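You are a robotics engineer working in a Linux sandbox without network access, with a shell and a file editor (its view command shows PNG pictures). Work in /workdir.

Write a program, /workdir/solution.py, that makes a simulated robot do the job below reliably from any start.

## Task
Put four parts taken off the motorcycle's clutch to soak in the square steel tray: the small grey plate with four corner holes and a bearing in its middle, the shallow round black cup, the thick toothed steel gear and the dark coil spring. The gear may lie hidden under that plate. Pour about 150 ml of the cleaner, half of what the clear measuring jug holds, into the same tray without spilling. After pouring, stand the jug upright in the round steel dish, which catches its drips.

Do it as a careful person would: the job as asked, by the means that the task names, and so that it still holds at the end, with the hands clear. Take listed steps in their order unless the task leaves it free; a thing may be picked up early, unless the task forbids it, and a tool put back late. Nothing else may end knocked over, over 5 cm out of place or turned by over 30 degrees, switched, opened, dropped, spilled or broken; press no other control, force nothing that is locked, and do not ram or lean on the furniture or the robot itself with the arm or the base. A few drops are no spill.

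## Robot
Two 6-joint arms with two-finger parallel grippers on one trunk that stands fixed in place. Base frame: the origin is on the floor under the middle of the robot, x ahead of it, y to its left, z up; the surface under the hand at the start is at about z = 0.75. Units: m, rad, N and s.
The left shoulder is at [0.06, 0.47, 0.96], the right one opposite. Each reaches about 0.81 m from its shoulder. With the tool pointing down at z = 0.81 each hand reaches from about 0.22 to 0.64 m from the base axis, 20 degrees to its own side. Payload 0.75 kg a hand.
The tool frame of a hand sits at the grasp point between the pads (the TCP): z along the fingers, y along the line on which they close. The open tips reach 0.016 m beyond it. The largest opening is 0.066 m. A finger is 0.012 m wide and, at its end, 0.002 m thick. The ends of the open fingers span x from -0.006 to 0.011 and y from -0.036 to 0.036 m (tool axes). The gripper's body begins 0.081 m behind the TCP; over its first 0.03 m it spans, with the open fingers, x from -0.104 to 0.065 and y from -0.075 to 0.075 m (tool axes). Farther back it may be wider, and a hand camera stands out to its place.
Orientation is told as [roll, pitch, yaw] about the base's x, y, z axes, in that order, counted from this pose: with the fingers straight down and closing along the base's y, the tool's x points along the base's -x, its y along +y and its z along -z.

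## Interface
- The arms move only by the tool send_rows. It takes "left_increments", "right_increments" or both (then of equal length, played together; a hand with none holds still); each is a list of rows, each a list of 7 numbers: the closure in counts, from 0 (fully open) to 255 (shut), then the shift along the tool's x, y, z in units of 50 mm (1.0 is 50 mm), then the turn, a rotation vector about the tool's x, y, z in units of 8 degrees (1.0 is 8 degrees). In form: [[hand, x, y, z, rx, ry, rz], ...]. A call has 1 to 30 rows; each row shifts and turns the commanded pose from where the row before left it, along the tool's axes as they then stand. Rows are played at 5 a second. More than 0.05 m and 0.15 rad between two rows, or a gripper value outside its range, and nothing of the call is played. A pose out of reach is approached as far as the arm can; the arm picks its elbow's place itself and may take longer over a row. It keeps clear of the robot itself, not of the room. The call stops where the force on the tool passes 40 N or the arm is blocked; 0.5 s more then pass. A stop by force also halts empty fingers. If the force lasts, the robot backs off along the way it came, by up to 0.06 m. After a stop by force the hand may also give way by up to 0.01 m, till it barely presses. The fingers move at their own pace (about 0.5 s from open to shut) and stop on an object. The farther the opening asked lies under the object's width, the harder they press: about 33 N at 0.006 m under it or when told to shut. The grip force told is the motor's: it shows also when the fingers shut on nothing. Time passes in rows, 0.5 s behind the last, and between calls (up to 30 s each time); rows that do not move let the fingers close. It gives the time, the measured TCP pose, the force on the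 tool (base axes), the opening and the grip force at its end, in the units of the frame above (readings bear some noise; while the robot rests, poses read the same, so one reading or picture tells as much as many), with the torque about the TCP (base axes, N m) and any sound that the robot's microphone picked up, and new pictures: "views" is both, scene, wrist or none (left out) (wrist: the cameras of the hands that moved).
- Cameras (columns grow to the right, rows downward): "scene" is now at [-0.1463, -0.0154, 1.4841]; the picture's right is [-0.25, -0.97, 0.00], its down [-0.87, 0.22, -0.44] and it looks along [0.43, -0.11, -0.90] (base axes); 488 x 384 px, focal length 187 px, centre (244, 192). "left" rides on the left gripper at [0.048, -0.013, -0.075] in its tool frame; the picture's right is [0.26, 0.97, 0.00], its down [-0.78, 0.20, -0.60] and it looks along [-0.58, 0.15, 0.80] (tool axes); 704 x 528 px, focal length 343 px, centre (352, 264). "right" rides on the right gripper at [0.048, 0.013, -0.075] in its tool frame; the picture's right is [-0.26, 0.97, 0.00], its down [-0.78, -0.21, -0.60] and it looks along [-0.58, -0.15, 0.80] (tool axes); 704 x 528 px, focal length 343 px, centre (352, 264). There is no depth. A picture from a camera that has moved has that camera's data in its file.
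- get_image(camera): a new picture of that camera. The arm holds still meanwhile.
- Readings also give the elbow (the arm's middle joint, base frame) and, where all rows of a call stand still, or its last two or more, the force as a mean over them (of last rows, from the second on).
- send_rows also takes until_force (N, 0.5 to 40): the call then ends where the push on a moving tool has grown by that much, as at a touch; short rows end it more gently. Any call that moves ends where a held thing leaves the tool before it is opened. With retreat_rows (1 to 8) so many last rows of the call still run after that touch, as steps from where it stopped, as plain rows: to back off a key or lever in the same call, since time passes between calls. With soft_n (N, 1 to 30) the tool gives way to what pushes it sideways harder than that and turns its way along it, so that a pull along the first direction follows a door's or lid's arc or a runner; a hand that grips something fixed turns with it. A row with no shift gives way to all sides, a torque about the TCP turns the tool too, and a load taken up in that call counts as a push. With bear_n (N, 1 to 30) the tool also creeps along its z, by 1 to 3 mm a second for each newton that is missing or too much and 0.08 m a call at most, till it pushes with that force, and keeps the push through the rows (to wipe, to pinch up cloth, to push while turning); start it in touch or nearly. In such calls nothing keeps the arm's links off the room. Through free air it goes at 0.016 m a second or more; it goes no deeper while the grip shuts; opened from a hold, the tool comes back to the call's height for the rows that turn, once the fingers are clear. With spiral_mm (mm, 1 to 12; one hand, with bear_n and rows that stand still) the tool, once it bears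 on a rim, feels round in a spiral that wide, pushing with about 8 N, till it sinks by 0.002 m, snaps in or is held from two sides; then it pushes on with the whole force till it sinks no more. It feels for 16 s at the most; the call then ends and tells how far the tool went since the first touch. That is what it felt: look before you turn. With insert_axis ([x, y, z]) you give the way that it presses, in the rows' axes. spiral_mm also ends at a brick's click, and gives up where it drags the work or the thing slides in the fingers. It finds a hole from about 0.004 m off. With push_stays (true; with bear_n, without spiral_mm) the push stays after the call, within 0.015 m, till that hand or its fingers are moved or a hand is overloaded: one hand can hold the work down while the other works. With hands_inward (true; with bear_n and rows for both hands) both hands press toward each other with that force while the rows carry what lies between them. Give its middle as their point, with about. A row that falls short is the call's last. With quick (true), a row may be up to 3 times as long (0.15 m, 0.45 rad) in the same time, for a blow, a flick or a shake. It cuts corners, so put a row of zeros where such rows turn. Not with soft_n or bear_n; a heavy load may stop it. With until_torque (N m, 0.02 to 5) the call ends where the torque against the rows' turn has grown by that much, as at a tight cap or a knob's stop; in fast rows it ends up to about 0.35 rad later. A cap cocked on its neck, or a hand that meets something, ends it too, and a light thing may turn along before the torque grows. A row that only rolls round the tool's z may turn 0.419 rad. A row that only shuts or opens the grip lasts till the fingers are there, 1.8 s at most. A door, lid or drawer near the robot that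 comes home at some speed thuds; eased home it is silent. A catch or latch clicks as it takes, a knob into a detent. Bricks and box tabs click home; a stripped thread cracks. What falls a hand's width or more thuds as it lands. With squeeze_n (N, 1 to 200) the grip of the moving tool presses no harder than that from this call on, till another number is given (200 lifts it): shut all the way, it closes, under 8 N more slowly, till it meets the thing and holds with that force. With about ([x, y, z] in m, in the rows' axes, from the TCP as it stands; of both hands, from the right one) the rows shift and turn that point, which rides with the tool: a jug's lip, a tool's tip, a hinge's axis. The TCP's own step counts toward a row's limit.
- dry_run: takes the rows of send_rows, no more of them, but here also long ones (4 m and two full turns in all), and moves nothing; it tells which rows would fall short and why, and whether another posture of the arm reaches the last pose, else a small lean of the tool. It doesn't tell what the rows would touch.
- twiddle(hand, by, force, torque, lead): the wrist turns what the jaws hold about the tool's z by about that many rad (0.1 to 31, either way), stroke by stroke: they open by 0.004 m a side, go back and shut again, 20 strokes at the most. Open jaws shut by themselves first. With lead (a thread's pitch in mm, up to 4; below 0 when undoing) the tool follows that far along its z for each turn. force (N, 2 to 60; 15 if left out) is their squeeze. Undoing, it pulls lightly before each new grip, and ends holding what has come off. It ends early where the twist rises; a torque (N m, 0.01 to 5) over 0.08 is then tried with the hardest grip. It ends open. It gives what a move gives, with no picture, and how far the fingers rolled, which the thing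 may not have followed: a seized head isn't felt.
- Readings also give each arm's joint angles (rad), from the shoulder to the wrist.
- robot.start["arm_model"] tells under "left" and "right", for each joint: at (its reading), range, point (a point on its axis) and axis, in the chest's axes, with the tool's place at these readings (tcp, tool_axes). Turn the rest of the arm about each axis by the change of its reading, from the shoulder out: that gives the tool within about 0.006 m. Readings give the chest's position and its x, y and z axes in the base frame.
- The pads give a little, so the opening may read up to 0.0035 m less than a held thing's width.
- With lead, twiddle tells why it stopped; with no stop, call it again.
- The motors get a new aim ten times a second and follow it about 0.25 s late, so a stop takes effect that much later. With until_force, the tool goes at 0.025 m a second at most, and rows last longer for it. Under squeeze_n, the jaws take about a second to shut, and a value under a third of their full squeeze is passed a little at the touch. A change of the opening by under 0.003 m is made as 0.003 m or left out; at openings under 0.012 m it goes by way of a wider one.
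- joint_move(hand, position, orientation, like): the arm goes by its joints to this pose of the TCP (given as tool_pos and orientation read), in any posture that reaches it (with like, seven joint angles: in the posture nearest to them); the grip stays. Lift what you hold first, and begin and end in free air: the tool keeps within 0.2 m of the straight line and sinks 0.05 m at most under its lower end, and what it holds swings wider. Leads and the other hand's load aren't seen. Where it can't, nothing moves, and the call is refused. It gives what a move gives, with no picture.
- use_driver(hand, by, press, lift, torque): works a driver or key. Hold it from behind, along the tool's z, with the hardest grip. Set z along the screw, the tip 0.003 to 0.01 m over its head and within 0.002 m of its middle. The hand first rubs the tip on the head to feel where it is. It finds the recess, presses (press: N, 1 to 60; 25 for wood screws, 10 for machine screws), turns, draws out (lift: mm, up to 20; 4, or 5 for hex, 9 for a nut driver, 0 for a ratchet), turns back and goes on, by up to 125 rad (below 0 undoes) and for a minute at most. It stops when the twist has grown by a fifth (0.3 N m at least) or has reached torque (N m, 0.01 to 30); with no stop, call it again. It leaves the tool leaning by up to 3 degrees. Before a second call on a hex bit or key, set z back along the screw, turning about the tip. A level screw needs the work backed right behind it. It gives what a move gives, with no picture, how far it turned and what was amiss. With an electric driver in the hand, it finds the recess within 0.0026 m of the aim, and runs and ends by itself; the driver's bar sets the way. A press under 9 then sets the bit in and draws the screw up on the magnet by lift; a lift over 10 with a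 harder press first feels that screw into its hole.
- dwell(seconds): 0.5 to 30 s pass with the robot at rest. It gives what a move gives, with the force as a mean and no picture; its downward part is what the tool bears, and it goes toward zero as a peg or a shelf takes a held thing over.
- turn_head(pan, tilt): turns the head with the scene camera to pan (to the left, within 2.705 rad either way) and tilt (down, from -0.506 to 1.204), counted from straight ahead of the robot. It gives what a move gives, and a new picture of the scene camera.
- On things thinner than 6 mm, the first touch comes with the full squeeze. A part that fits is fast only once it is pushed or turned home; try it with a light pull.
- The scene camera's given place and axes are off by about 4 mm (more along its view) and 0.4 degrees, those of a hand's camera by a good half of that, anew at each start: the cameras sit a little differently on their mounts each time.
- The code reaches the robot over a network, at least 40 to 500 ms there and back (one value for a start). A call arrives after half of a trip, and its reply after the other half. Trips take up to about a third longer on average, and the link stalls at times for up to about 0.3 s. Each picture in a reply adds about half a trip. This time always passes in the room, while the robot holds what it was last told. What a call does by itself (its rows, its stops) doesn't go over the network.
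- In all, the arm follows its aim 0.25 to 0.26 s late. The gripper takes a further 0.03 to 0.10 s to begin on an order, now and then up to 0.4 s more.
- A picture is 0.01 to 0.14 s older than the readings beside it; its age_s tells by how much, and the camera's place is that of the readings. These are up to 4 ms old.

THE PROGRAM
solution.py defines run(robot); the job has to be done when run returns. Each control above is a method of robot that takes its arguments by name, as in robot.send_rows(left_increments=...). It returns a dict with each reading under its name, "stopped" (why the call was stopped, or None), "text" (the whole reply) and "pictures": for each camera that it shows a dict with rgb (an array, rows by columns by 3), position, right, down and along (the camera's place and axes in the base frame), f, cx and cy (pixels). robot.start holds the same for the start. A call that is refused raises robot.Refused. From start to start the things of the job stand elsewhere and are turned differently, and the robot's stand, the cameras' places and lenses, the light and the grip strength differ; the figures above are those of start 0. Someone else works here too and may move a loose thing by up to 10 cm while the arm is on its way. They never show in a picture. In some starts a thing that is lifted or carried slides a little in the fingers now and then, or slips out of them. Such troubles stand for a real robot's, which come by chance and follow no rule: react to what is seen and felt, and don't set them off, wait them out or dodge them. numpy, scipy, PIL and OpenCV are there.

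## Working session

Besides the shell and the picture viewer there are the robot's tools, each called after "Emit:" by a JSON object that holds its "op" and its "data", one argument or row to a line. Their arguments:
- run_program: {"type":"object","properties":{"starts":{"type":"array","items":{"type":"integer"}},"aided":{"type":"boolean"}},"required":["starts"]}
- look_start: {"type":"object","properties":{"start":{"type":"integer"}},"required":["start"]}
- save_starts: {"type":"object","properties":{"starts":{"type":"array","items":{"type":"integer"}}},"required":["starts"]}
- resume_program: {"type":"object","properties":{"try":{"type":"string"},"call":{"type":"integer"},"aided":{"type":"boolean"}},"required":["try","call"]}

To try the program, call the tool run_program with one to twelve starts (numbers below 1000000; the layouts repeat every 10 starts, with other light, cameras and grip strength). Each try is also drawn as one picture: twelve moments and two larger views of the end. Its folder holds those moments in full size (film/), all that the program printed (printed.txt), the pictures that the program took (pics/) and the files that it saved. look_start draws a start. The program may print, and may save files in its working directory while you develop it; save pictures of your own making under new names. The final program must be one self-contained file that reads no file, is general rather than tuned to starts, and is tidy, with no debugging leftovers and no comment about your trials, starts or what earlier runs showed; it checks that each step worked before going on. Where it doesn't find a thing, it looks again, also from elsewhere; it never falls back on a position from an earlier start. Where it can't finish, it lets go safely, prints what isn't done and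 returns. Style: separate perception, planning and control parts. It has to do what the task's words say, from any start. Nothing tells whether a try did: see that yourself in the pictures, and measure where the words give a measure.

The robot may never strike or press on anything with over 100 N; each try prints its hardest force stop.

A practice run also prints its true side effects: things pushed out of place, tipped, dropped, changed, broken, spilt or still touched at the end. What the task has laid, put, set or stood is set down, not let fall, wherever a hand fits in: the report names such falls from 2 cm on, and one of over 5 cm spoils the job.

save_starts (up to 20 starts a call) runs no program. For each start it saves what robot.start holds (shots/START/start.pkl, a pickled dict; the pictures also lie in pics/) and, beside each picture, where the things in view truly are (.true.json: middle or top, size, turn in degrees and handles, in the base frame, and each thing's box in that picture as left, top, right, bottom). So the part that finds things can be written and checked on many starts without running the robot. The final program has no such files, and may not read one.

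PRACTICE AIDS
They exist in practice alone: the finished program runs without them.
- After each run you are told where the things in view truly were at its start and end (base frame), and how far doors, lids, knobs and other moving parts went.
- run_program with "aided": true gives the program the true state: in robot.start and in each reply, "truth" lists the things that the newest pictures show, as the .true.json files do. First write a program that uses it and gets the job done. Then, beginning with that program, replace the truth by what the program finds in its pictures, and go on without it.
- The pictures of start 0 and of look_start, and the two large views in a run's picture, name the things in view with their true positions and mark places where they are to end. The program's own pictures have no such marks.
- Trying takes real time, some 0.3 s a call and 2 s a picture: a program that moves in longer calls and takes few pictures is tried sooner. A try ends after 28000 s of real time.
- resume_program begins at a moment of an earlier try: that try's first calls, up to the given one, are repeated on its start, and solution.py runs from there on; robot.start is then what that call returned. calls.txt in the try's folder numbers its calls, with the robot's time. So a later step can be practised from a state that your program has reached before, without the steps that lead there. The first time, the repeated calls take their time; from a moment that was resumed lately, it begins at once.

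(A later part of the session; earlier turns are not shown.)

```bash
cd /workdir && cat dev/src/00_head.py dev/src/10_kin.py dev/src/50_plan.py
```

```text
"""Put four clutch parts into the steel tray, pour 150 ml of cleaner over them, stand the jug in the dish.

The file has five parts: geometry, kinematics, perception, planning and control. Lengths are in
metres and angles in radians, in the robot's base frame unless a name says otherwise.
"""
import itertools
from dataclasses import dataclass, replace

import cv2
import numpy as np
from scipy.spatial import cKDTree
from scipy.spatial.transform import Rotation

# ======================================================================================
# Geometry: frames, and the dimensions of the robot and of the things of the job
# ======================================================================================

UP = np.array([0.0, 0.0, 1.0])
FLOOR = 0.75                    # the surface that the things lie on
CLUTTER_TOP = 0.795             # tools and parts that lie about stay below this
DECK_FRONT, DECK_TOP = 0.18, 0.835
WORK_AREA = (0.19, 0.78, -0.48, 0.46)   # x from, x to, y from, y to


def turn(axis, angle):
    """Rotation matrices about x (0), y (1) or z (2) for any array of angles."""
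    angle = np.asarray(angle, float)
    i, j = (axis + 1) % 3, (axis + 2) % 3
    matrix = np.zeros(angle.shape + (3, 3))
    matrix[..., axis, axis] = 1
    matrix[..., i, i] = matrix[..., j, j] = np.cos(angle)
    matrix[..., j, i] = np.sin(angle)
    matrix[..., i, j] = -np.sin(angle)
    return matrix


def rotation(vector):
    return Rotation.from_rotvec(vector).as_matrix()


def rotation_vector(matrix):
    return Rotation.from_matrix(matrix).as_rotvec()


def transposed(matrix):
    return np.swapaxes(matrix, -1, -2)


def apply(matrix, vector):
    return np.einsum('...ij,...j->...i', matrix, vector)


def norm(vector):
    return np.linalg.norm(vector, axis=-1)


def unit(vector):
    return vector / np.maximum(norm(vector), 1e-9)[..., None]


def wrap(angle):
    return (angle + np.pi) % (2 * np.pi) - np.pi


def bearing(vector):
    return np.arctan2(vector[..., 1], vector[..., 0])


def along(heading):
    """Level unit vectors that point in these headings."""
    return np.stack([np.cos(heading), np.sin(heading), np.zeros_like(heading)], -1)


def at_height(point, z):
    return np.array([point[0], point[1], z])


def combinations(*ranges):
    """One flat array for each range, running through all their combinations."""
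    return [grid.ravel() for grid in np.meshgrid(*ranges, indexing='ij')]


@dataclass
class Pose:
    """A frame, or an array of frames: origin and axes (as columns)."""
    point: np.ndarray
    axes: np.ndarray

    def __matmul__(self, other):
        return Pose(self.point + apply(self.axes, other.point), self.axes @ other.axes)

    def __getitem__(self, index):
        return Pose(self.point[index], self.axes[index])

    def inverse(self):
        return Pose(-apply(transposed(self.axes), self.point), transposed(self.axes))

    def shifted(self, shift):
        return Pose(self.point + shift, self.axes)

    def backed_off(self, distance):
        return self.shifted(-np.asarray(distance)[..., None] * self.axes[..., 2])

    def carry(self, points):
        """Points given in this frame, in the outer frame."""
        return self.point[..., None, :] + points @ transposed(self.axes)

    def towards(self, other, fractions):
        """Frames on the straight way to another one."""
        fractions = np.asarray(fractions)[:, None]
        spin = rotation_vector(self.axes.T @ other.axes)
        return Pose(self.point + fractions * (other.point - self.point), self.axes @ rotation(fractions * spin))

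    def heading(self):
        return bearing(self.axes[..., 0])

    def tilt(self):
        return np.arccos(np.clip(self.axes[..., 2, 2], -1, 1))


def standing(point, heading=0.0):
    return Pose(np.asarray(point, float), turn(2, heading))


# ======================================================================================
# Kinematics
# ======================================================================================

SHOULDER = {'left': np.array([0.06, 0.47, 0.96]), 'right': np.array([0.06, -0.47, 0.96])}
MIRROR = {'left': np.array([-1, 1, 1, -1, 1, -1]), 'right': np.ones(6)}
UPPER_ARM, FOREARM, HAND_LENGTH = np.array([0.0596, 0.0, 0.3]), 0.3, 0.2
JOINT_LOW = np.array([-3.054, -1.815, 0.035, -3.054, -1.83, -3.054])
JOINT_HIGH = np.array([3.054, 1.2217, 3.107, 3.054, 2.199, 3.054])
FINGERS_DOWN = np.diag([-1.0, 1.0, -1.0])
WRIST_TO_TOOL = turn(1, np.pi / 2)
FULL_OPENING = 0.066


def tool_axes(heading, lean, spin=0.0):
    """Axes of a hand that points down, leans its fingers towards a heading and spins about them."""
    return turn(2, heading) @ turn(1, -np.asarray(lean)) @ FINGERS_DOWN @ turn(2, spin)


class Limb:
    """The linkage of one arm. Joint vectors are the motors' readings; any array of them will do."""

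    def __init__(self, side):
        self.side = side
        self.base = standing(SHOULDER[side])    # calibration corrects the base and the offsets
        self.offsets = np.zeros(6)
        self.posture = None

    def links(self, joints):
        """Elbow, wrist and tool pose."""
        q = np.moveaxis((joints + self.offsets) * MIRROR[self.side], -1, 0)
        upper = self.base.axes @ turn(2, q[0]) @ turn(1, q[1])
        lower = upper @ turn(1, q[2] - np.pi / 2)
        hand = lower @ turn(0, q[3]) @ turn(1, q[4]) @ turn(0, q[5])
        elbow = self.base.point + upper @ UPPER_ARM
        wrist = elbow + FOREARM * lower[..., 0]
        return elbow, wrist, Pose(wrist + HAND_LENGTH * hand[..., 0], hand @ WRIST_TO_TOOL)

    def tool(self, joints):
        return self.links(joints)[2]

    def solve(self, tool, bend):
        """Joint vectors for tool poses, with the wrist bent to the given side; NaN out of reach."""
        tool = self.base.inverse() @ tool
        wrist = tool.point - HAND_LENGTH * tool.axes[..., 2]
        span, upper, kink = norm(wrist), norm(UPPER_ARM), np.arctan2(UPPER_ARM[0], UPPER_ARM[2])
        with np.errstate(invalid='ignore'):
            at_shoulder = np.arccos((upper ** 2 + span ** 2 - FOREARM ** 2) / (2 * upper * span))
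            at_elbow = np.arccos((upper ** 2 + FOREARM ** 2 - span ** 2) / (2 * upper * FOREARM))
        base = bearing(wrist)
        shoulder = np.arctan2(norm(wrist[..., :2]), wrist[..., 2]) - at_shoulder - kink
        elbow = np.pi - at_elbow + kink
        rest = transposed(turn(2, base) @ turn(1, shoulder + elbow - np.pi / 2)) @ tool.axes @ WRIST_TO_TOOL.T
        return MIRROR[self.side] * np.stack([
            base, shoulder, elbow,
            np.arctan2(bend * rest[..., 1, 0], -bend * rest[..., 2, 0]),
            bend * np.arccos(np.clip(rest[..., 0, 0], -1, 1)),
            np.arctan2(bend * rest[..., 0, 1], bend * rest[..., 0, 2])], -1) - self.offsets

    def spheres(self, joints, opening=FULL_OPENING):
        """Centres and radii of spheres that cover the hand, the forearm and, last, the upper arm."""
        elbow, wrist, tool = self.links(joints)
        hand = hand_spheres(opening)
        share = np.linspace(0, 1, 7)[:, None]
        upper = self.base.point + share * (elbow - self.base.point)[..., None, :]
        lower = elbow[..., None, :] + share * (wrist - elbow)[..., None, :]
        return np.concatenate([tool.carry(hand[:, :3]), lower, upper], -2), np.r_[hand[:, 3], [0.04] * 14]


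def bend_of(joints):
    return 1 if joints[4] > 0 else -1


def comfort(joints):
    """How far postures are from joint limits, a straight wrist and a straight elbow; bad below 0."""
    limits = np.minimum(joints - JOINT_LOW, JOINT_HIGH - joints).min(-1) - 0.07
    margin = np.minimum(limits, np.minimum(np.abs(joints[..., 4]) - 0.25, joints[..., 2] - 0.42))
    return np.nan_to_num(margin, nan=-1.0)


def read_tool(reply, side):
    axes = Rotation.from_euler('xyz', reply[side + '_orientation']).as_matrix() @ FINGERS_DOWN
    return Pose(np.array(reply[side + '_tool_pos']), axes)


def read_joints(reply, side):
    """The six joint angles, taken from the tool's pose where that reads finer than they do."""
    coarse = np.delete(reply[side + '_joint angles'], 2)
    fine = Limb(side).solve(read_tool(reply, side), bend_of(coarse))
    return fine if np.all(np.abs(fine - coarse) < 0.03) else coarse


def finger_points(opening):
    """Points on the edges of both wedge-shaped fingers, in the tool frame."""
    z = np.linspace(0.015, -0.06, 11)
    share = (0.015 - z) / 0.065
    sides = (-0.004 - 0.024 * share, 0.003 - 0.003 * share, 0.010 + 0.018 * share)
    faces = (opening / 2 + 0.005 * share, opening / 2 + 0.003 + 0.028 * share)
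    finger = np.concatenate([np.stack([x, y, z], -1) for x in sides for y in faces])
    return np.stack([finger, finger * [1, -1, 1]])


def hand_spheres(opening):
    """Rows of x, y, z and radius that cover the hand, in the tool frame."""
    fingers = np.pad(finger_points(opening).reshape(-1, 3), ((0, 0), (0, 1)))
    rail = [(x, y, -0.096, 0.016) for x in (-0.016, 0.016) for y in np.linspace(-0.06, 0.06, 7)]
    lens = [(0.05, y, z, 0.013) for y in (-0.013, 0.013) for z in (-0.078, -0.096)]
    housing = [(x, 0, -0.108, 0.03) for x in (-0.055, -0.085)]
    motor = [(0, 0, z, 0.042) for z in (-0.135, -0.165, -0.2)]
    return np.concatenate([fingers, rail, lens, housing, motor])



# ======================================================================================
# Planning: taking, carrying and setting down
# ======================================================================================

CARRY_HEIGHT = {'part': 0.804, 'jug': 0.815}    # of a carried thing's foot
TRAY_FLOOR = DISH_FLOOR = FLOOR + 0.0035


def rings(*radii_and_heights):
    return np.concatenate([circle(radius, z, 16)[:, :3] for radius, z in radii_and_heights])


HULLS = {
    'tray': rounded_square(0.085, 0.014, 0.04, 16)[:, :3],
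    'dish': rings((0.078, 0.031)),
    'jug': np.r_[rings((0.05, 0), (0.054, 0.07), (0.06, 0.145)), [(0.071, 0, 0.145), (-0.1, 0, 0.03), (-0.1, 0, 0.13)]],
    'plate': rounded_square(0.027, 0.009, 0, 8)[:, :3],
    'cup': rings((0.028, 0)),
    'gear': rings((0.029, 0)),
    'spring': np.array([(x, y, z) for x in (-0.017, 0, 0.017) for y, z in ((-0.009, 0.009), (0, 0), (0.009, 0.009))]),
}


@dataclass(frozen=True)
class Load:
    """A thing in a hand: its pose in the tool frame, its width, and the opening that frees it."""
    name: str
    seat: Pose
    width: float
    opening: float
    by_handle: bool = False

    def stand_off(self, tool):
        """From where the hand comes to the thing, and to where it leaves it."""
        return tool.backed_off(0.055) if self.by_handle else tool.shifted(0.045 * UP)

    def outlook(self, tool):
        """Where the hand stops on its way to the thing, with the thing in front of its camera."""
        return self.stand_off(tool) if self.by_handle else tool.backed_off(0.035).shifted(0.02 * UP)

    def tool_for(self, pose):
        return pose @ self.seat.inverse()

    def room(self, world, limb, joints, ground=-1.0):
        """The least distance of the opened hand, its arm and the load from other things, for each posture."""
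        hull = (limb.tool(joints) @ self.seat).carry(HULLS[self.name])
        return np.minimum(world.clearance(limb, joints, self.opening, ground, (self.name,)),
                          world.distance(hull, -1.0, (self.name,)).min(-1))


@dataclass(frozen=True)
class Plan:
    """A way to do a step. Its merit is 1 at best, and it is unsafe below 0."""
    merit: float
    tool: Pose = None
    load: Load = None
    path: np.ndarray = None
    bend: int = 1


NO_PLAN = Plan(-np.inf)


def best_of(plans, enough=np.inf):
    best = NO_PLAN
    for plan in plans:
        best = plan if plan.merit > best.merit else best
        if best.merit >= enough:
            break
    return best


def merit_of(room, ample_room, ease):
    return np.minimum(np.minimum(room / ample_room, (ease + 0.02) / 0.17), 1)


@dataclass(frozen=True)
class Grip:
    """A way to pinch a part: its width there, the finger tips' height on it, and the hand's headings on it."""
    width: float
    height: float
    headings: np.ndarray
    cost: float = 0.0


ALL_ROUND = np.radians(np.arange(0, 360, 5))
GRIPS = {
    'plate': [Grip(0.033, 0.0055, ALL_ROUND), Grip(0.0536, 0.001, np.radians([0, 90, 180, 270]), 0.6)],
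    'cup': [Grip(0.055, 0.003, ALL_ROUND)],
    'gear': [Grip(0.057, 0.003, ALL_ROUND)],
    'spring': [Grip(0.018, 0.003, np.radians([-8, 0, 8, 172, 180, 188])), Grip(0.034, 0.003, np.radians([90, 270]), 0.5)],
}
PAD = np.array([0.005, 0.0, 0.009])     # the spot of the pads that pinches, in the tool frame
FINGER_END = np.array([(-0.005, 0.0, 0.016), (0.011, 0.0, 0.016)])


def pinches(world, limb, name, grip, clutter, tried):
    """The best way to take a part with a given grip, from above, avoiding headings that have failed."""
    part = world.things[name]
    opening = min(FULL_OPENING, grip.width + 0.018)
    heading, lean = combinations(part.heading() + grip.headings, np.arange(0.1, 0.9, 0.04))
    axes = tool_axes(heading, lean)
    point = part.point - apply(axes, PAD)
    point[:, 2] = part.point[2] + grip.height - (FINGER_END @ transposed(axes))[..., 2].min(-1)
    tools = Pose(point, axes)
    joints = limb.solve(tools, 1)
    ease = np.minimum(comfort(joints), comfort(limb.solve(tools.shifted(0.06 * UP), 1)))
    keep = np.flatnonzero(ease > -0.02)
    if not len(keep):
        return NO_PLAN
    landing = np.array([(x, side * (opening / 2 + y), 0) for x in np.linspace(-0.014, 0.008, 12)
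                        for y in np.linspace(0.002, 0.014, 7) for side in (-1, 1)])
    busy = clutter(standing(part.point, heading[keep]).carry(landing)).mean(-1)
    room = world.clearance(limb, joints[keep], opening, -1.0, (name,))
    merit = merit_of(room + 0.003, 0.009, ease[keep] + 0.07) - grip.cost - 0.8 * busy - 0.7 * lean[keep] ** 2
    for failed in tried:
        merit -= 0.3 * np.exp(-(wrap(heading[keep] - failed) / 0.25) ** 2)
    tool = tools[keep[np.argmax(merit)]]
    return Plan(merit.max(), tool, Load(name, tool.inverse() @ part, grip.width, opening))


def plan_pick(world, limb, name, clutter, tried):
    return best_of(pinches(world, limb, name, grip, clutter, tried) for grip in GRIPS[name])


def plan_place(world, limb, load):
    """Where to set a part down in the tray: level if possible, with room for the hand and for the other parts."""
    tray, tries = world.things['tray'], 4000
    draw = np.random.default_rng(0).uniform
    spots = np.c_[np.sign(draw(-1, 1, (tries, 2))) * (0.048 - 0.048 * draw(0, 1, (tries, 2)) ** 3), np.zeros(tries)]
    swing, tip = draw(-2.2, 2.2, tries), np.maximum(0, draw(-0.15, 0.3, tries))
    lean = np.arccos(-load.seat.axes[2, 2])
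    axes = tool_axes(bearing(tray.point - limb.base.point) + swing, lean - tip)
    underside = np.r_[load.seat.carry(HULLS[load.name]), FINGER_END] @ transposed(axes)
    point = tray.carry(spots) - apply(axes, load.seat.point)
    point[:, 2] = TRAY_FLOOR + 0.0005 - underside[..., 2].min(-1)
    tools = Pose(point, axes)
    joints = limb.solve(tools, 1)
    ease = np.minimum(comfort(joints), comfort(limb.solve(tools.shifted(0.06 * UP), 1)))
    keep = np.flatnonzero(ease > 0)
    if not len(keep):
        return NO_PLAN
    cornered = np.minimum(np.abs(spots[keep, :2]), 0.04).sum(-1) / 0.08
    merit = merit_of(load.room(world, limb, joints[keep]), 0.011, ease[keep])
    best = np.argmax(merit + 1.2 * cornered - 0.8 * tip[keep] - 0.04 * np.abs(swing[keep]))
    return Plan(merit[best], tools[keep[best]], load)


def plan_carry(world, limb, joints, load, goal, rises=(0, 0.04, 0.12), asides=(0, 0.05, -0.05, 0.11, -0.11, 0.18, -0.18)):
    """A low path that takes a load, as upright as it is, from one hovering pose to another, round what stands between."""
    start = limb.tool(joints) @ load.seat
    swing = wrap(goal.heading() - start.heading())
    leaning = Pose(goal.point, turn(2, -swing) @ goal.axes)
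    shares = np.linspace(0, 1, 7)[1:]
    sideways = np.cross(UP, along(bearing(goal.point - start.point)))
    detours = [aside * sideways + rise * UP for rise in rises for aside in asides]

    def attempt(swing, detour):
        poses = start.towards(leaning, shares)
        poses = Pose(poses.point + np.minimum(1, 2 * np.sin(np.pi * shares))[:, None] * detour, turn(2, swing * shares) @ poses.axes)
        path = tool_line(limb, joints, *(load.tool_for(poses[i]) for i in range(len(shares))))
        if path is None:
            return NO_PLAN
        merit = merit_of(load.room(world, limb, path[::3], CLUTTER_TOP - 0.015).min(), 0.01, comfort(path).min())
        return Plan(merit - 0.6 * norm(detour) - 2 * detour[2] - 0.02 * abs(swing), path=path)

    swings = [swing] + [swing - 2 * np.pi * np.sign(swing)] * bool(abs(swing) > 2)
    return best_of((attempt(swing, detour) for detour in detours for swing in swings), enough=0.7)


# ======================================================================================
# Planning: the jug
# ======================================================================================

LIP = np.array([0.0705, 0.0, 0.145])
SPOUT_REACH = 0.066             # from the jug's axis to where the liquid runs over
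HANDLE_RADIUS, HANDLE_THICKNESS, HANDLE_OPENING = 0.0965, 0.009, 0.036
TURNING_LIFT = 0.02
STEEPEST_POUR = np.radians(80)


def pouring(tray, heading, tilts):
    """Poses of the jug as it tips towards a heading, with its lip low over the middle of the tray."""
    tilts = np.asarray(tilts, float)
    height = np.maximum(tray.point[2] + 0.1, CARRY_HEIGHT['jug'] + 0.005 + LIP[2] * np.cos(tilts) - 0.02 * np.sin(tilts))
    axes = turn(2, heading) @ turn(1, tilts)
    lip = at_height(tray.point, 0) - 0.025 * along(heading) + height[..., None] * UP
    return Pose(lip - apply(axes, LIP), axes)


def plan_pour(world, limb, joints, load):
    """The way to the side of the tray from which the hand can best tip the jug."""
    tray = world.things['tray']
    now = (limb.tool(joints) @ load.seat).heading()
    options = []
    for heading in ALL_ROUND[::2]:
        poses = pouring(tray, heading, np.linspace(0, STEEPEST_POUR, 12))
        tipping = limb.solve(load.tool_for(poses), bend_of(joints))
        if comfort(tipping).min() > 0 and np.abs(np.diff(tipping, axis=0)).max() < 0.5:
            merit = merit_of(load.room(world, limb, tipping).min(), 0.022, comfort(tipping).min() - 0.05)
            options.append((merit - 0.05 * abs(wrap(heading - now)), poses[0]))
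    return best_arrival(world, limb, joints, load, options)


def plan_stand(world, limb, joints, load):
    """The way to above the dish, with the heading at which the hand can best stand the jug in it and leave."""
    dish = world.things['dish']
    now = (limb.tool(joints) @ load.seat).heading()
    options = []
    for heading in ALL_ROUND[::2]:
        above = standing(at_height(dish.point, CARRY_HEIGHT['jug']), heading)
        down = load.tool_for(standing(at_height(dish.point, DISH_FLOOR), heading))
        stages = np.array([limb.solve(tool, bend_of(joints)) for tool in (
            load.tool_for(above), down, load.stand_off(down), load.stand_off(down).shifted(0.05 * UP))])
        if comfort(stages).min() > 0 and np.abs(np.diff(stages, axis=0)).max() < 1:
            room = world.clearance(limb, stages, load.opening, CLUTTER_TOP - 0.015, ('jug',)).min()
            options.append((merit_of(room, 0.015, comfort(stages).min() - 0.05) - 0.05 * abs(wrap(heading - now)), above))
    return best_arrival(world, limb, joints, load, options)


def best_arrival(world, limb, joints, load, options):
    """Of several goals, each with its merit, the best one that a load can be carried to."""
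    best = NO_PLAN
    for merit, goal in sorted(options, key=lambda option: -option[0])[:12]:
        if merit > best.merit + 0.05:
            carry = plan_carry(world, limb, joints, load, goal)
            best = best_of([best, Plan(min(merit, carry.merit + 0.1), load.tool_for(goal), load, carry.path)])
    return best


def plan_jug_grip(world, limb, steps, pitches=(0.3, 0.45, 0.15, 0.6), bends=(1, -1)):
    """The grip on the handle, from its side, that serves best for the given steps after it."""
    jug = world.things['jug']

    def attempt(side, pitch, bend):
        hold = Pose(np.array([-HANDLE_RADIUS, 0, 0.094 - 0.04 * max(0, pitch - 0.3)]), tool_axes(side * np.pi / 2, np.pi / 2 - pitch))
        hold = hold.backed_off(-0.009)
        tool, load = jug @ hold, Load('jug', hold.inverse(), HANDLE_THICKNESS, HANDLE_OPENING, by_handle=True)
        before = load.stand_off(tool)
        start = limb.solve(before.shifted(0.04 * UP), bend)
        reach = tool_line(limb, start, before, tool) if comfort(start) > 0 else None
        lift = None if reach is None else tool_line(limb, reach[-1], tool.shifted((CARRY_HEIGHT['jug'] - jug.point[2]) * UP))
        if lift is None:
            return NO_PLAN
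        room = world.clearance(limb, reach[::3], load.opening, CLUTTER_TOP - 0.015, ('jug',)).min()
        merit, joints = merit_of(room, 0.015, comfort(np.r_[reach, lift]).min()), lift[-1]
        for step in steps:
            plan = step(world, limb, joints, load) if merit > 0 else NO_PLAN
            if plan.merit <= 0:
                return NO_PLAN
            merit, joints = min(merit, plan.merit), plan.path[-1]
        return Plan(merit - 0.5 * abs(pitch - 0.3) - 0.1 * (bend < 0), tool, load, bend=bend)

    return best_of((attempt(side, pitch, bend) for pitch in pitches for bend in bends for side in (1, -1)), enough=0.8)


def handy_heading(world, limb, steps):
    """The heading to which the jug should be turned where it stands, for its handle to serve best."""
    jug = world.things['jug']
    merits = []
    for heading in ALL_ROUND[::3]:
        world.things['jug'] = standing(jug.point, heading)
        merits.append(max(plan_jug_grip(world, limb, steps, (0.3,), (1,)).merit, -1))
    world.things['jug'] = jug
    return ALL_ROUND[::3][np.argmax(merits + 0.2 * (np.roll(merits, 1) + np.roll(merits, -1)))]


def plan_rim_grip(world, limb, heading):
    """The grip on the jug's wall, from above, with which the hand can turn the jug to a heading."""
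    jug = world.things['jug']
    lifted, goal = jug.shifted(TURNING_LIFT * UP), standing(jug.point + TURNING_LIFT * UP, heading)

    def attempt(place, lean, flip):
        wall = Pose(np.array([0.0567, 0, 0.131]), turn(1, JUG_FLARE) @ tool_axes(np.pi / 2, lean, flip))
        load = Load('jug', (standing(np.zeros(3), place) @ wall).inverse(), 0.002, 0.032)
        ends = [load.tool_for(pose) for pose in (lifted, goal)]
        stages = np.array([limb.solve(tool, 1) for tool in ends + [load.stand_off(tool) for tool in ends]])
        if comfort(stages).min() < 0.05:
            return NO_PLAN
        return Plan(plan_carry(world, limb, stages[0], load, goal, (0,), (0,)).merit - 0.4 * abs(lean), load.tool_for(jug), load)

    return best_of((attempt(place, lean, flip) for lean in (0, 0.3, -0.3) for flip in (0, np.pi)
                    for place in np.radians([90, -90, 120, -120, 60, -60, 145, -145])), enough=0.9)


def retained(tilt):
    """The millilitres that stay in the jug at a tilt."""
    z = np.linspace(JUG_FLOOR, LIP[2], 300)
    radius = JUG_RADIUS + JUG_FLARE * z
    crest = LIP[2] * np.cos(tilt) - SPOUT_REACH * np.sin(tilt)
    edge = np.clip((z * np.cos(tilt) - crest) / np.sin(tilt) / radius, -1, 1)
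    return 1e6 * np.mean(radius ** 2 * (np.arccos(edge) - edge * np.sqrt(1 - edge ** 2))) * (z[-1] - z[0])


def tilt_retaining(millilitres):
    tilts = np.radians(np.arange(88, 20, -0.5))
    return np.interp(millilitres, [retained(tilt) for tilt in tilts], tilts)
```

```bash
cd /workdir && cat dev/src/60_arm.py; cat dev/src/40_world.py
```

```text
# ======================================================================================
# Control: one arm
# ======================================================================================

PARKED = {1: np.array([0.35, -0.3, 1.75, 0.0, 1.5, 0.0]),         # for each side that the wrist bends to
          -1: np.array([0.35, -0.3, 2.3, 0.0, -0.4, 0.0])}
ROW_SHIFT, ROW_TURN, ROWS_A_CALL = 0.05, np.radians(8), 30      # units of a row, and the longest call
FAST, STEADY, SLOW = 1.0, 0.4, 0.12                             # paces, as shares of the longest row


class Stopped(Exception):
    """A move ended early."""


def grip_counts(opening):
    return int(np.clip(round((FULL_OPENING - opening) / 0.00026), 0, 255))


class Arm:
    """Moves one arm along joint paths, making up for the friction in its joints."""

    STILL = np.array([0.6, 0.6, 1.0, 2.5, 2.0, 3.0]) * 1e-3     # joint errors too small to act on

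    def __init__(self, robot, side, world):
        self.robot, self.side, self.world = robot, side, world
        self.limb, self.told = world.limbs[side], Limb(side)    # as calibrated, and as the robot takes it to be
        self.camera = Camera(self.limb, robot.start)
        self.grip, self.load = 0, None
        self.extra_lag = {1: np.zeros(6), -1: np.zeros(6)}      # learned, for each way a joint can move
        self._take(robot.start)
        self._aim_at_reading()

    @property
    def joints(self):
        return self.limb.posture

    @property
    def tool(self):
        return self.limb.tool(self.joints)

    def _take(self, reply):
        self.reply = reply
        self.limb.posture = read_joints(reply, self.side)
        self.width = reply[self.side + '_width']
        if self.load:
            self.world.things[self.load.name] = self.tool @ self.load.seat

    def _aim_at_reading(self):
        self.aim, self.aim_pose = self.joints, read_tool(self.reply, self.side)

    def _usual_lag(self, joints, way):
        """By how much each joint rests off its aim after moving this way."""
        reach = norm((self.told.links(joints)[1] - SHOULDER[self.side])[:2])
        if way > 0:
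            return np.array([-3, -10 + 30 * reach, -2, -7, -4, -4]) * 1e-3
        return np.array([3, 14 + 62 * reach, 14, 6, 5, 5]) * 1e-3

    def _aims_for(self, path):
        """Joint aims that make the arm run along the path, and the way each joint moves last."""
        aims, reached, ways = [self.aim], self.joints, np.zeros(6)
        for goal in path:
            aim = aims[-1]
            for way in (1, -1):
                moving = way * (goal - reached) > self.STILL
                aim = np.where(moving, goal - self._usual_lag(goal, way) - self.extra_lag[way], aim)
                reached, ways = np.where(moving, goal, reached), np.where(moving, way, ways)
            aims.append(np.clip(aim, JOINT_LOW + 0.005, JOINT_HIGH - 0.005))
        return np.array(aims), ways

    def _paced(self, aims, pace):
        """The aims spaced out as rows, in runs of one call each that start and end gently."""
        poses = self.told.tool(aims)
        turns = norm(rotation_vector(transposed(poses.axes[:-1]) @ poses.axes[1:]))
        steps = np.max([norm(np.diff(poses.point, axis=0)) / 0.045, turns / 0.135, np.abs(np.diff(aims, axis=0)).max(1) / 0.25], 0)
        way = np.r_[0, np.cumsum(steps + 1e-9)]
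        rows = int(np.ceil(way[-1] / pace * 1.3)) + 1
        calls = int(np.ceil(rows / ROWS_A_CALL))
        rows = int(np.ceil(rows / calls))
        speed = np.minimum(1, np.minimum(np.arange(rows) + 0.5, rows - 0.5 - np.arange(rows)) / (0.2 * rows))
        for call in range(calls):
            marks = (call + np.cumsum(speed) / speed.sum()) * way[-1] / calls
            yield np.stack([np.interp(marks, way, joint) for joint in aims.T], 1)

    def _send(self, rows, **options):
        reply = self.robot.send_rows(**{self.side + '_increments': rows}, **options)
        self._take(reply)
        trouble = reply['stopped'] or next((key for key in reply if 'out of reach' in key), None)
        if self.load and ('left the tool' in (trouble or '') or self.width < self.load.width - 0.008):
            trouble, self.load = f'the {self.load.name} has left the hand', None
        if trouble:
            self._aim_at_reading()
            raise Stopped(trouble)

    def follow(self, path, pace=FAST, touching=False):
        """Run along a path. Where the hand may touch something, its lag is not learned from."""
        aims, ways = self._aims_for(np.atleast_2d(path))
        for run in self._paced(aims, pace):
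            rows = []
            for aim in run:
                pose = self.told.tool(aim)
                step = self.aim_pose.inverse() @ pose
                rows.append([self.grip, *(step.point / ROW_SHIFT).tolist(), *(rotation_vector(step.axes) / ROW_TURN).tolist()])
                self.aim, self.aim_pose = aim, pose
            self._send(rows)
        if not touching:
            for way in (1, -1):
                lag = self.joints - self.aim - self._usual_lag(self.joints, way)
                self.extra_lag[way] = np.where(ways == way, np.clip(lag, -0.04, 0.04), self.extra_lag[way])

    def settle(self, joints, tolerance=0.0012):
        """Work off what is left of the error at a posture."""
        for _ in range(4):
            if norm(self.tool.point - self.limb.tool(joints).point) < tolerance:
                break
            self.follow(joints, STEADY)

    def travel(self, goal):
        """Go to a posture through free air."""
        if bend_of(goal) != bend_of(self.joints):
            self.rebend(bend_of(goal))
        self.follow(free_path(self.world, self.limb, self.joints, goal, self.width))

    def glide(self, *goals, pace=STEADY, touching=False):
        """Take the tool straight through poses. Gives the posture of the last one."""
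        path = tool_line(self.limb, self.joints, *goals)
        if path is None:
            raise Stuck(f'the {self.side} arm cannot reach along a straight line')
        self.follow(path, pace, touching)
        return path[-1]

    def park(self):
        if np.abs(self.joints - PARKED[1]).max() > 0.1:
            self.travel(PARKED[1])

    def rebend(self, bend):
        """Bend the wrist to its other side, high above everything."""
        self.travel(PARKED[-bend])
        self.jump(PARKED[bend])

    def jump(self, joints):
        """Let the robot move the joints itself; the aim is then known exactly."""
        pose = self.told.tool(joints)
        angles = Rotation.from_matrix(pose.axes @ FINGERS_DOWN).as_euler('xyz')
        reply = self.robot.joint_move(hand=self.side, position=pose.point.tolist(), orientation=angles.tolist(),
                                      like=np.insert(joints, 2, 0).tolist())
        self._take(reply)
        self.aim, self.aim_pose = joints, pose
        if reply['stopped']:
            self._aim_at_reading()
            raise Stopped(reply['stopped'])

        if grip_counts(opening) != self.grip:
            self.grip = grip_counts(opening)
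            self._send([[self.grip, 0, 0, 0, 0, 0, 0]] * 3)

    def wait(self, seconds):
        self._take(self.robot.dwell(seconds=seconds))

    def look(self):
        picture = self.robot.get_image(camera=self.side)['pictures'][self.side]
        return View(self.camera, picture, bend_of(self.joints), self.width, self.world.other_arm(self.limb))


# ======================================================================================
# Planning: free space, paths and viewpoints
# ======================================================================================

class Stuck(Exception):
    """A step of the job cannot be done."""


@dataclass(frozen=True)
class Prism:
    """An upright box with rounded corners in a thing's frame; hollow where it has a wall."""
    half: tuple
    corner: float
    bottom: float
    top: float
    x: float = 0.0
    wall: float = 0.0

    def distance(self, points):
        beyond = np.abs(points[..., :2] - [self.x, 0]) - self.half + self.corner
        level = norm(np.maximum(beyond, 0)) + np.minimum(beyond.max(-1), 0) - self.corner
        if self.wall:
            level = np.abs(level + self.wall / 2) - self.wall / 2
        upright = np.maximum(points[..., 2] - self.top, self.bottom - points[..., 2])
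        return np.hypot(np.maximum(level, 0), np.maximum(upright, 0)) + np.minimum(np.maximum(level, upright), 0)


def disc(radius, bottom, top, x=0.0):
    return Prism((radius, radius), radius, bottom, top, x)


SOLIDS = {
    'tray': [Prism((0.088, 0.088), 0.02, -0.1, 0.04, wall=0.008)],
    'dish': [Prism((0.078, 0.078), 0.078, -0.1, 0.031, wall=0.016)],
    'jug': [disc(0.053, 0, 0.05), disc(0.056, 0.05, 0.11), disc(0.06, 0.11, 0.145), disc(0.016, 0.125, 0.145, 0.055),
            Prism((0.006, 0.01), 0.003, 0.03, 0.13, -0.096), Prism((0.023, 0.01), 0.003, 0.121, 0.135, -0.078)],
    'plate': [Prism((0.0275, 0.0275), 0.008, 0, 0.005), disc(0.017, 0, 0.012)],
    'cup': [disc(0.028, 0, 0.015)],
    'gear': [disc(0.029, 0, 0.015)],
    'spring': [Prism((0.017, 0.009), 0.002, 0, 0.018)],
}
DECK = Prism((0.5, 1.0), 0.0, 0.0, DECK_TOP, DECK_FRONT - 0.5)
SURVEYED = Prism((1.0, 0.38), 0.0, -1.0, 2.0, WORK_AREA[1] - 1.0)
SURROUNDINGS_TOP = 0.93         # beside the surveyed strip, taller things may stand


class World:
    """What is known of the scene: the pose of each thing's foot, and where the arms are."""

    def __init__(self):
        self.things = {}
        self.limbs = {side: Limb(side) for side in SHOULDER}

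    def put(self, name, pose):
        """Note a thing's pose. What lies in the tray goes with it."""
        if name == 'tray' and name in self.things:
            last = self.things[name]
            pose = standing(pose.point, last.heading() + wrap(4 * (pose.heading() - last.heading())) / 4)
            for inside in filter(self.in_tray, set(self.things) - {name}):
                self.things[inside] = pose @ last.inverse() @ self.things[inside]
        self.things[name] = pose

    def in_tray(self, name):
        spot = (self.things['tray'].inverse() @ self.things[name]).point
        return np.abs(spot[:2]).max() < 0.078 and spot[2] < 0.03

    def distance(self, points, ground=FLOOR, without=()):
        nearest = np.minimum(points[..., 2] - ground, DECK.distance(points))
        for name, pose in self.things.items():
            if name not in without:
                local = (points - pose.point) @ pose.axes
                for solid in SOLIDS[name]:
                    nearest = np.minimum(nearest, solid.distance(local))
        return nearest

    def other_arm(self, limb):
        """A few spheres that cover the other arm."""
        other = self.limbs['right' if limb.side == 'left' else 'left']
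        centres, radii = other.spheres(other.posture)
        keep = (radii > 0.02) | (np.arange(len(radii)) % 4 == 0)
        return centres[keep], np.maximum(radii[keep], 0.015)

    def clearance(self, limb, joints, opening=FULL_OPENING, ground=FLOOR, without=()):
        """The arm's least distance from things and from the other arm, for each posture."""
        centres, radii = limb.spheres(joints, opening)
        return np.minimum((self.distance(centres, ground, without) - radii).min(-1), self._arm_gap(limb, centres, radii))

    def headroom(self, limb, joints):
        """The arm's height above whatever unknown thing may lie under it, for each posture."""
        centres, radii = limb.spheres(joints)
        centres, radii = centres[..., :-7, :], radii[:-7]
        beside = np.clip((SURVEYED.distance(centres) + radii) / 0.04, 0, 1)
        return (centres[..., 2] - radii - CLUTTER_TOP - beside * (SURROUNDINGS_TOP - CLUTTER_TOP)).min(-1)

    def _arm_gap(self, limb, centres, radii):
        others, sizes = self.other_arm(limb)
        keep = (radii > 0.02) | (np.arange(len(radii)) % 4 == 0)
        gaps = norm(centres[..., keep, None, :] - others) - sizes - radii[keep, None]
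        return gaps.min((-1, -2)) - 0.02


def joint_line(*postures):
    """A dense path through postures."""
    legs = [np.linspace(a, b, 2 + int(np.abs(b - a).dot([30, 30, 20, 8, 10, 6])))[1:]
            for a, b in zip(postures, postures[1:])]
    return np.concatenate(legs)


def tool_line(limb, joints, *goals):
    """A dense path that takes the tool straight through poses, or None where the arm cannot."""
    legs, start = [], limb.tool(joints)
    for goal in goals:
        length = norm(goal.point - start.point) / 0.004 + norm(rotation_vector(start.axes.T @ goal.axes)) / 0.03
        legs.append(limb.solve(start.towards(goal, np.linspace(0, 1, 2 + int(length))[1:]), bend_of(joints)))
        start = goal
    path = np.concatenate(legs)
    smooth = np.abs(np.diff(path, axis=0, prepend=[joints])).max() < 0.3
    return path if smooth and comfort(path).min() > -0.05 else None


def free_path(world, limb, start, goal, opening):
    """A short path between two postures that keeps well clear of everything, lifting the arm where needed."""
    def raised(joints, angle):
        return joints - [0, angle, 0, 0, 0, 0]

    def drawn_in(joints):
        return np.r_[joints[0], -0.1, 1.7, joints[3:]]

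    lifts = (0.0, 0.1, 0.22, 0.4)
    routes = [(raised(start, a), raised(goal, b)) for a, b in sorted(itertools.product(lifts, lifts), key=sum)]
    routes += [(raised(start, a), drawn_in(start), drawn_in(goal), raised(goal, a)) for a in (0.0, 0.22)]
    best, best_shortfall = None, np.inf
    for route in routes:
        path = np.vstack([start, joint_line(start, *route, goal)])
        clear = world.clearance(limb, path, opening)
        high = world.headroom(limb, path)
        tips = limb.tool(path).point
        want_clear, want_high = [
            np.minimum(wish, np.minimum(value[0] + 0.3 * norm(tips - tips[0]), value[-1] + 0.3 * norm(tips - tips[-1])))
            for value, wish in ((clear, 0.035), (high, 0.015))]
        shortfall = max((want_clear - clear).max(), (want_high - high).max())
        if shortfall < best_shortfall and clear.min() > min(0.004, clear[0] - 0.002):
            best, best_shortfall = path, shortfall
        if best_shortfall < 0.004:
            break
    if best is None:
        raise Stuck(f'no free path for the {limb.side} arm')
    return best


def blocked_sight(eyes, target, centres, radii):
    """Whether spheres stand between each eye and the target."""
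    sight = (target - eyes)[:, None]
    share = np.clip(((centres - eyes[:, None]) * sight).sum(-1) / (sight ** 2).sum(-1), 0, 1)
    return (norm(eyes[:, None] + share[..., None] * sight - centres) < radii + 0.02).any(1)


def viewpoints(world, camera, subject, count, distances, elevations, seed=0):
    """Postures from which a camera sees the subject's points whole, near, and from different sides."""
    limb, target = camera.limb, subject.mean(0)
    start = limb.posture
    draw = np.random.default_rng(seed).uniform
    tries = 30000
    axes = tool_axes(bearing(target - limb.base.point) + draw(-1.9, 1.9, tries), draw(-0.5, 1.5, tries), draw(-3.1, 3.1, tries))
    pixels = np.c_[draw(0.3, 0.7, tries) * camera.width, draw(0.12, 0.8, tries) * camera.height]
    sight = apply(axes @ camera.mount.axes, unit(camera.rays(pixels)))
    distance, elevation = draw(*distances, tries), np.arcsin(-sight[:, 2])
    eyes = Pose(target - distance[:, None] * sight, axes @ camera.mount.axes)
    joints = limb.solve(eyes @ camera.mount.inverse(), bend_of(start))
    keep = np.flatnonzero((comfort(joints) > 0.05) & (elevation > elevations[0]) & (elevation < elevations[1]))
    seen = sample(camera.free, camera.pixels(eyes[keep].inverse().carry(subject))).mean(1)
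    merit = 6 * seen - distance[keep] / distances[1] - 0.08 * np.abs(joints[keep] - start).max(1)
    order = np.argsort(-merit)[:500]
    keep, merit = keep[order], merit[order]
    if not len(keep):
        return []
    safe = (world.headroom(limb, joints[keep]) > 0.02) & (world.clearance(limb, joints[keep]) > 0.04)
    merit = np.where(safe, merit - 3 * blocked_sight(eyes.point[keep], target, *world.other_arm(limb)), -np.inf)
    chosen = []
    while len(chosen) < count and np.isfinite(merit.max()):
        best = keep[np.argmax(merit)]
        chosen.append(joints[best])
        angle = np.arccos(np.clip(sight[keep] @ sight[best], -1, 1))
        merit = merit - 2 * np.maximum(0, 1 - angle / 0.35) - 0.05 * np.abs(joints[keep] - joints[best]).max(1)
        merit[keep == best] = -np.inf
    return chosen
```

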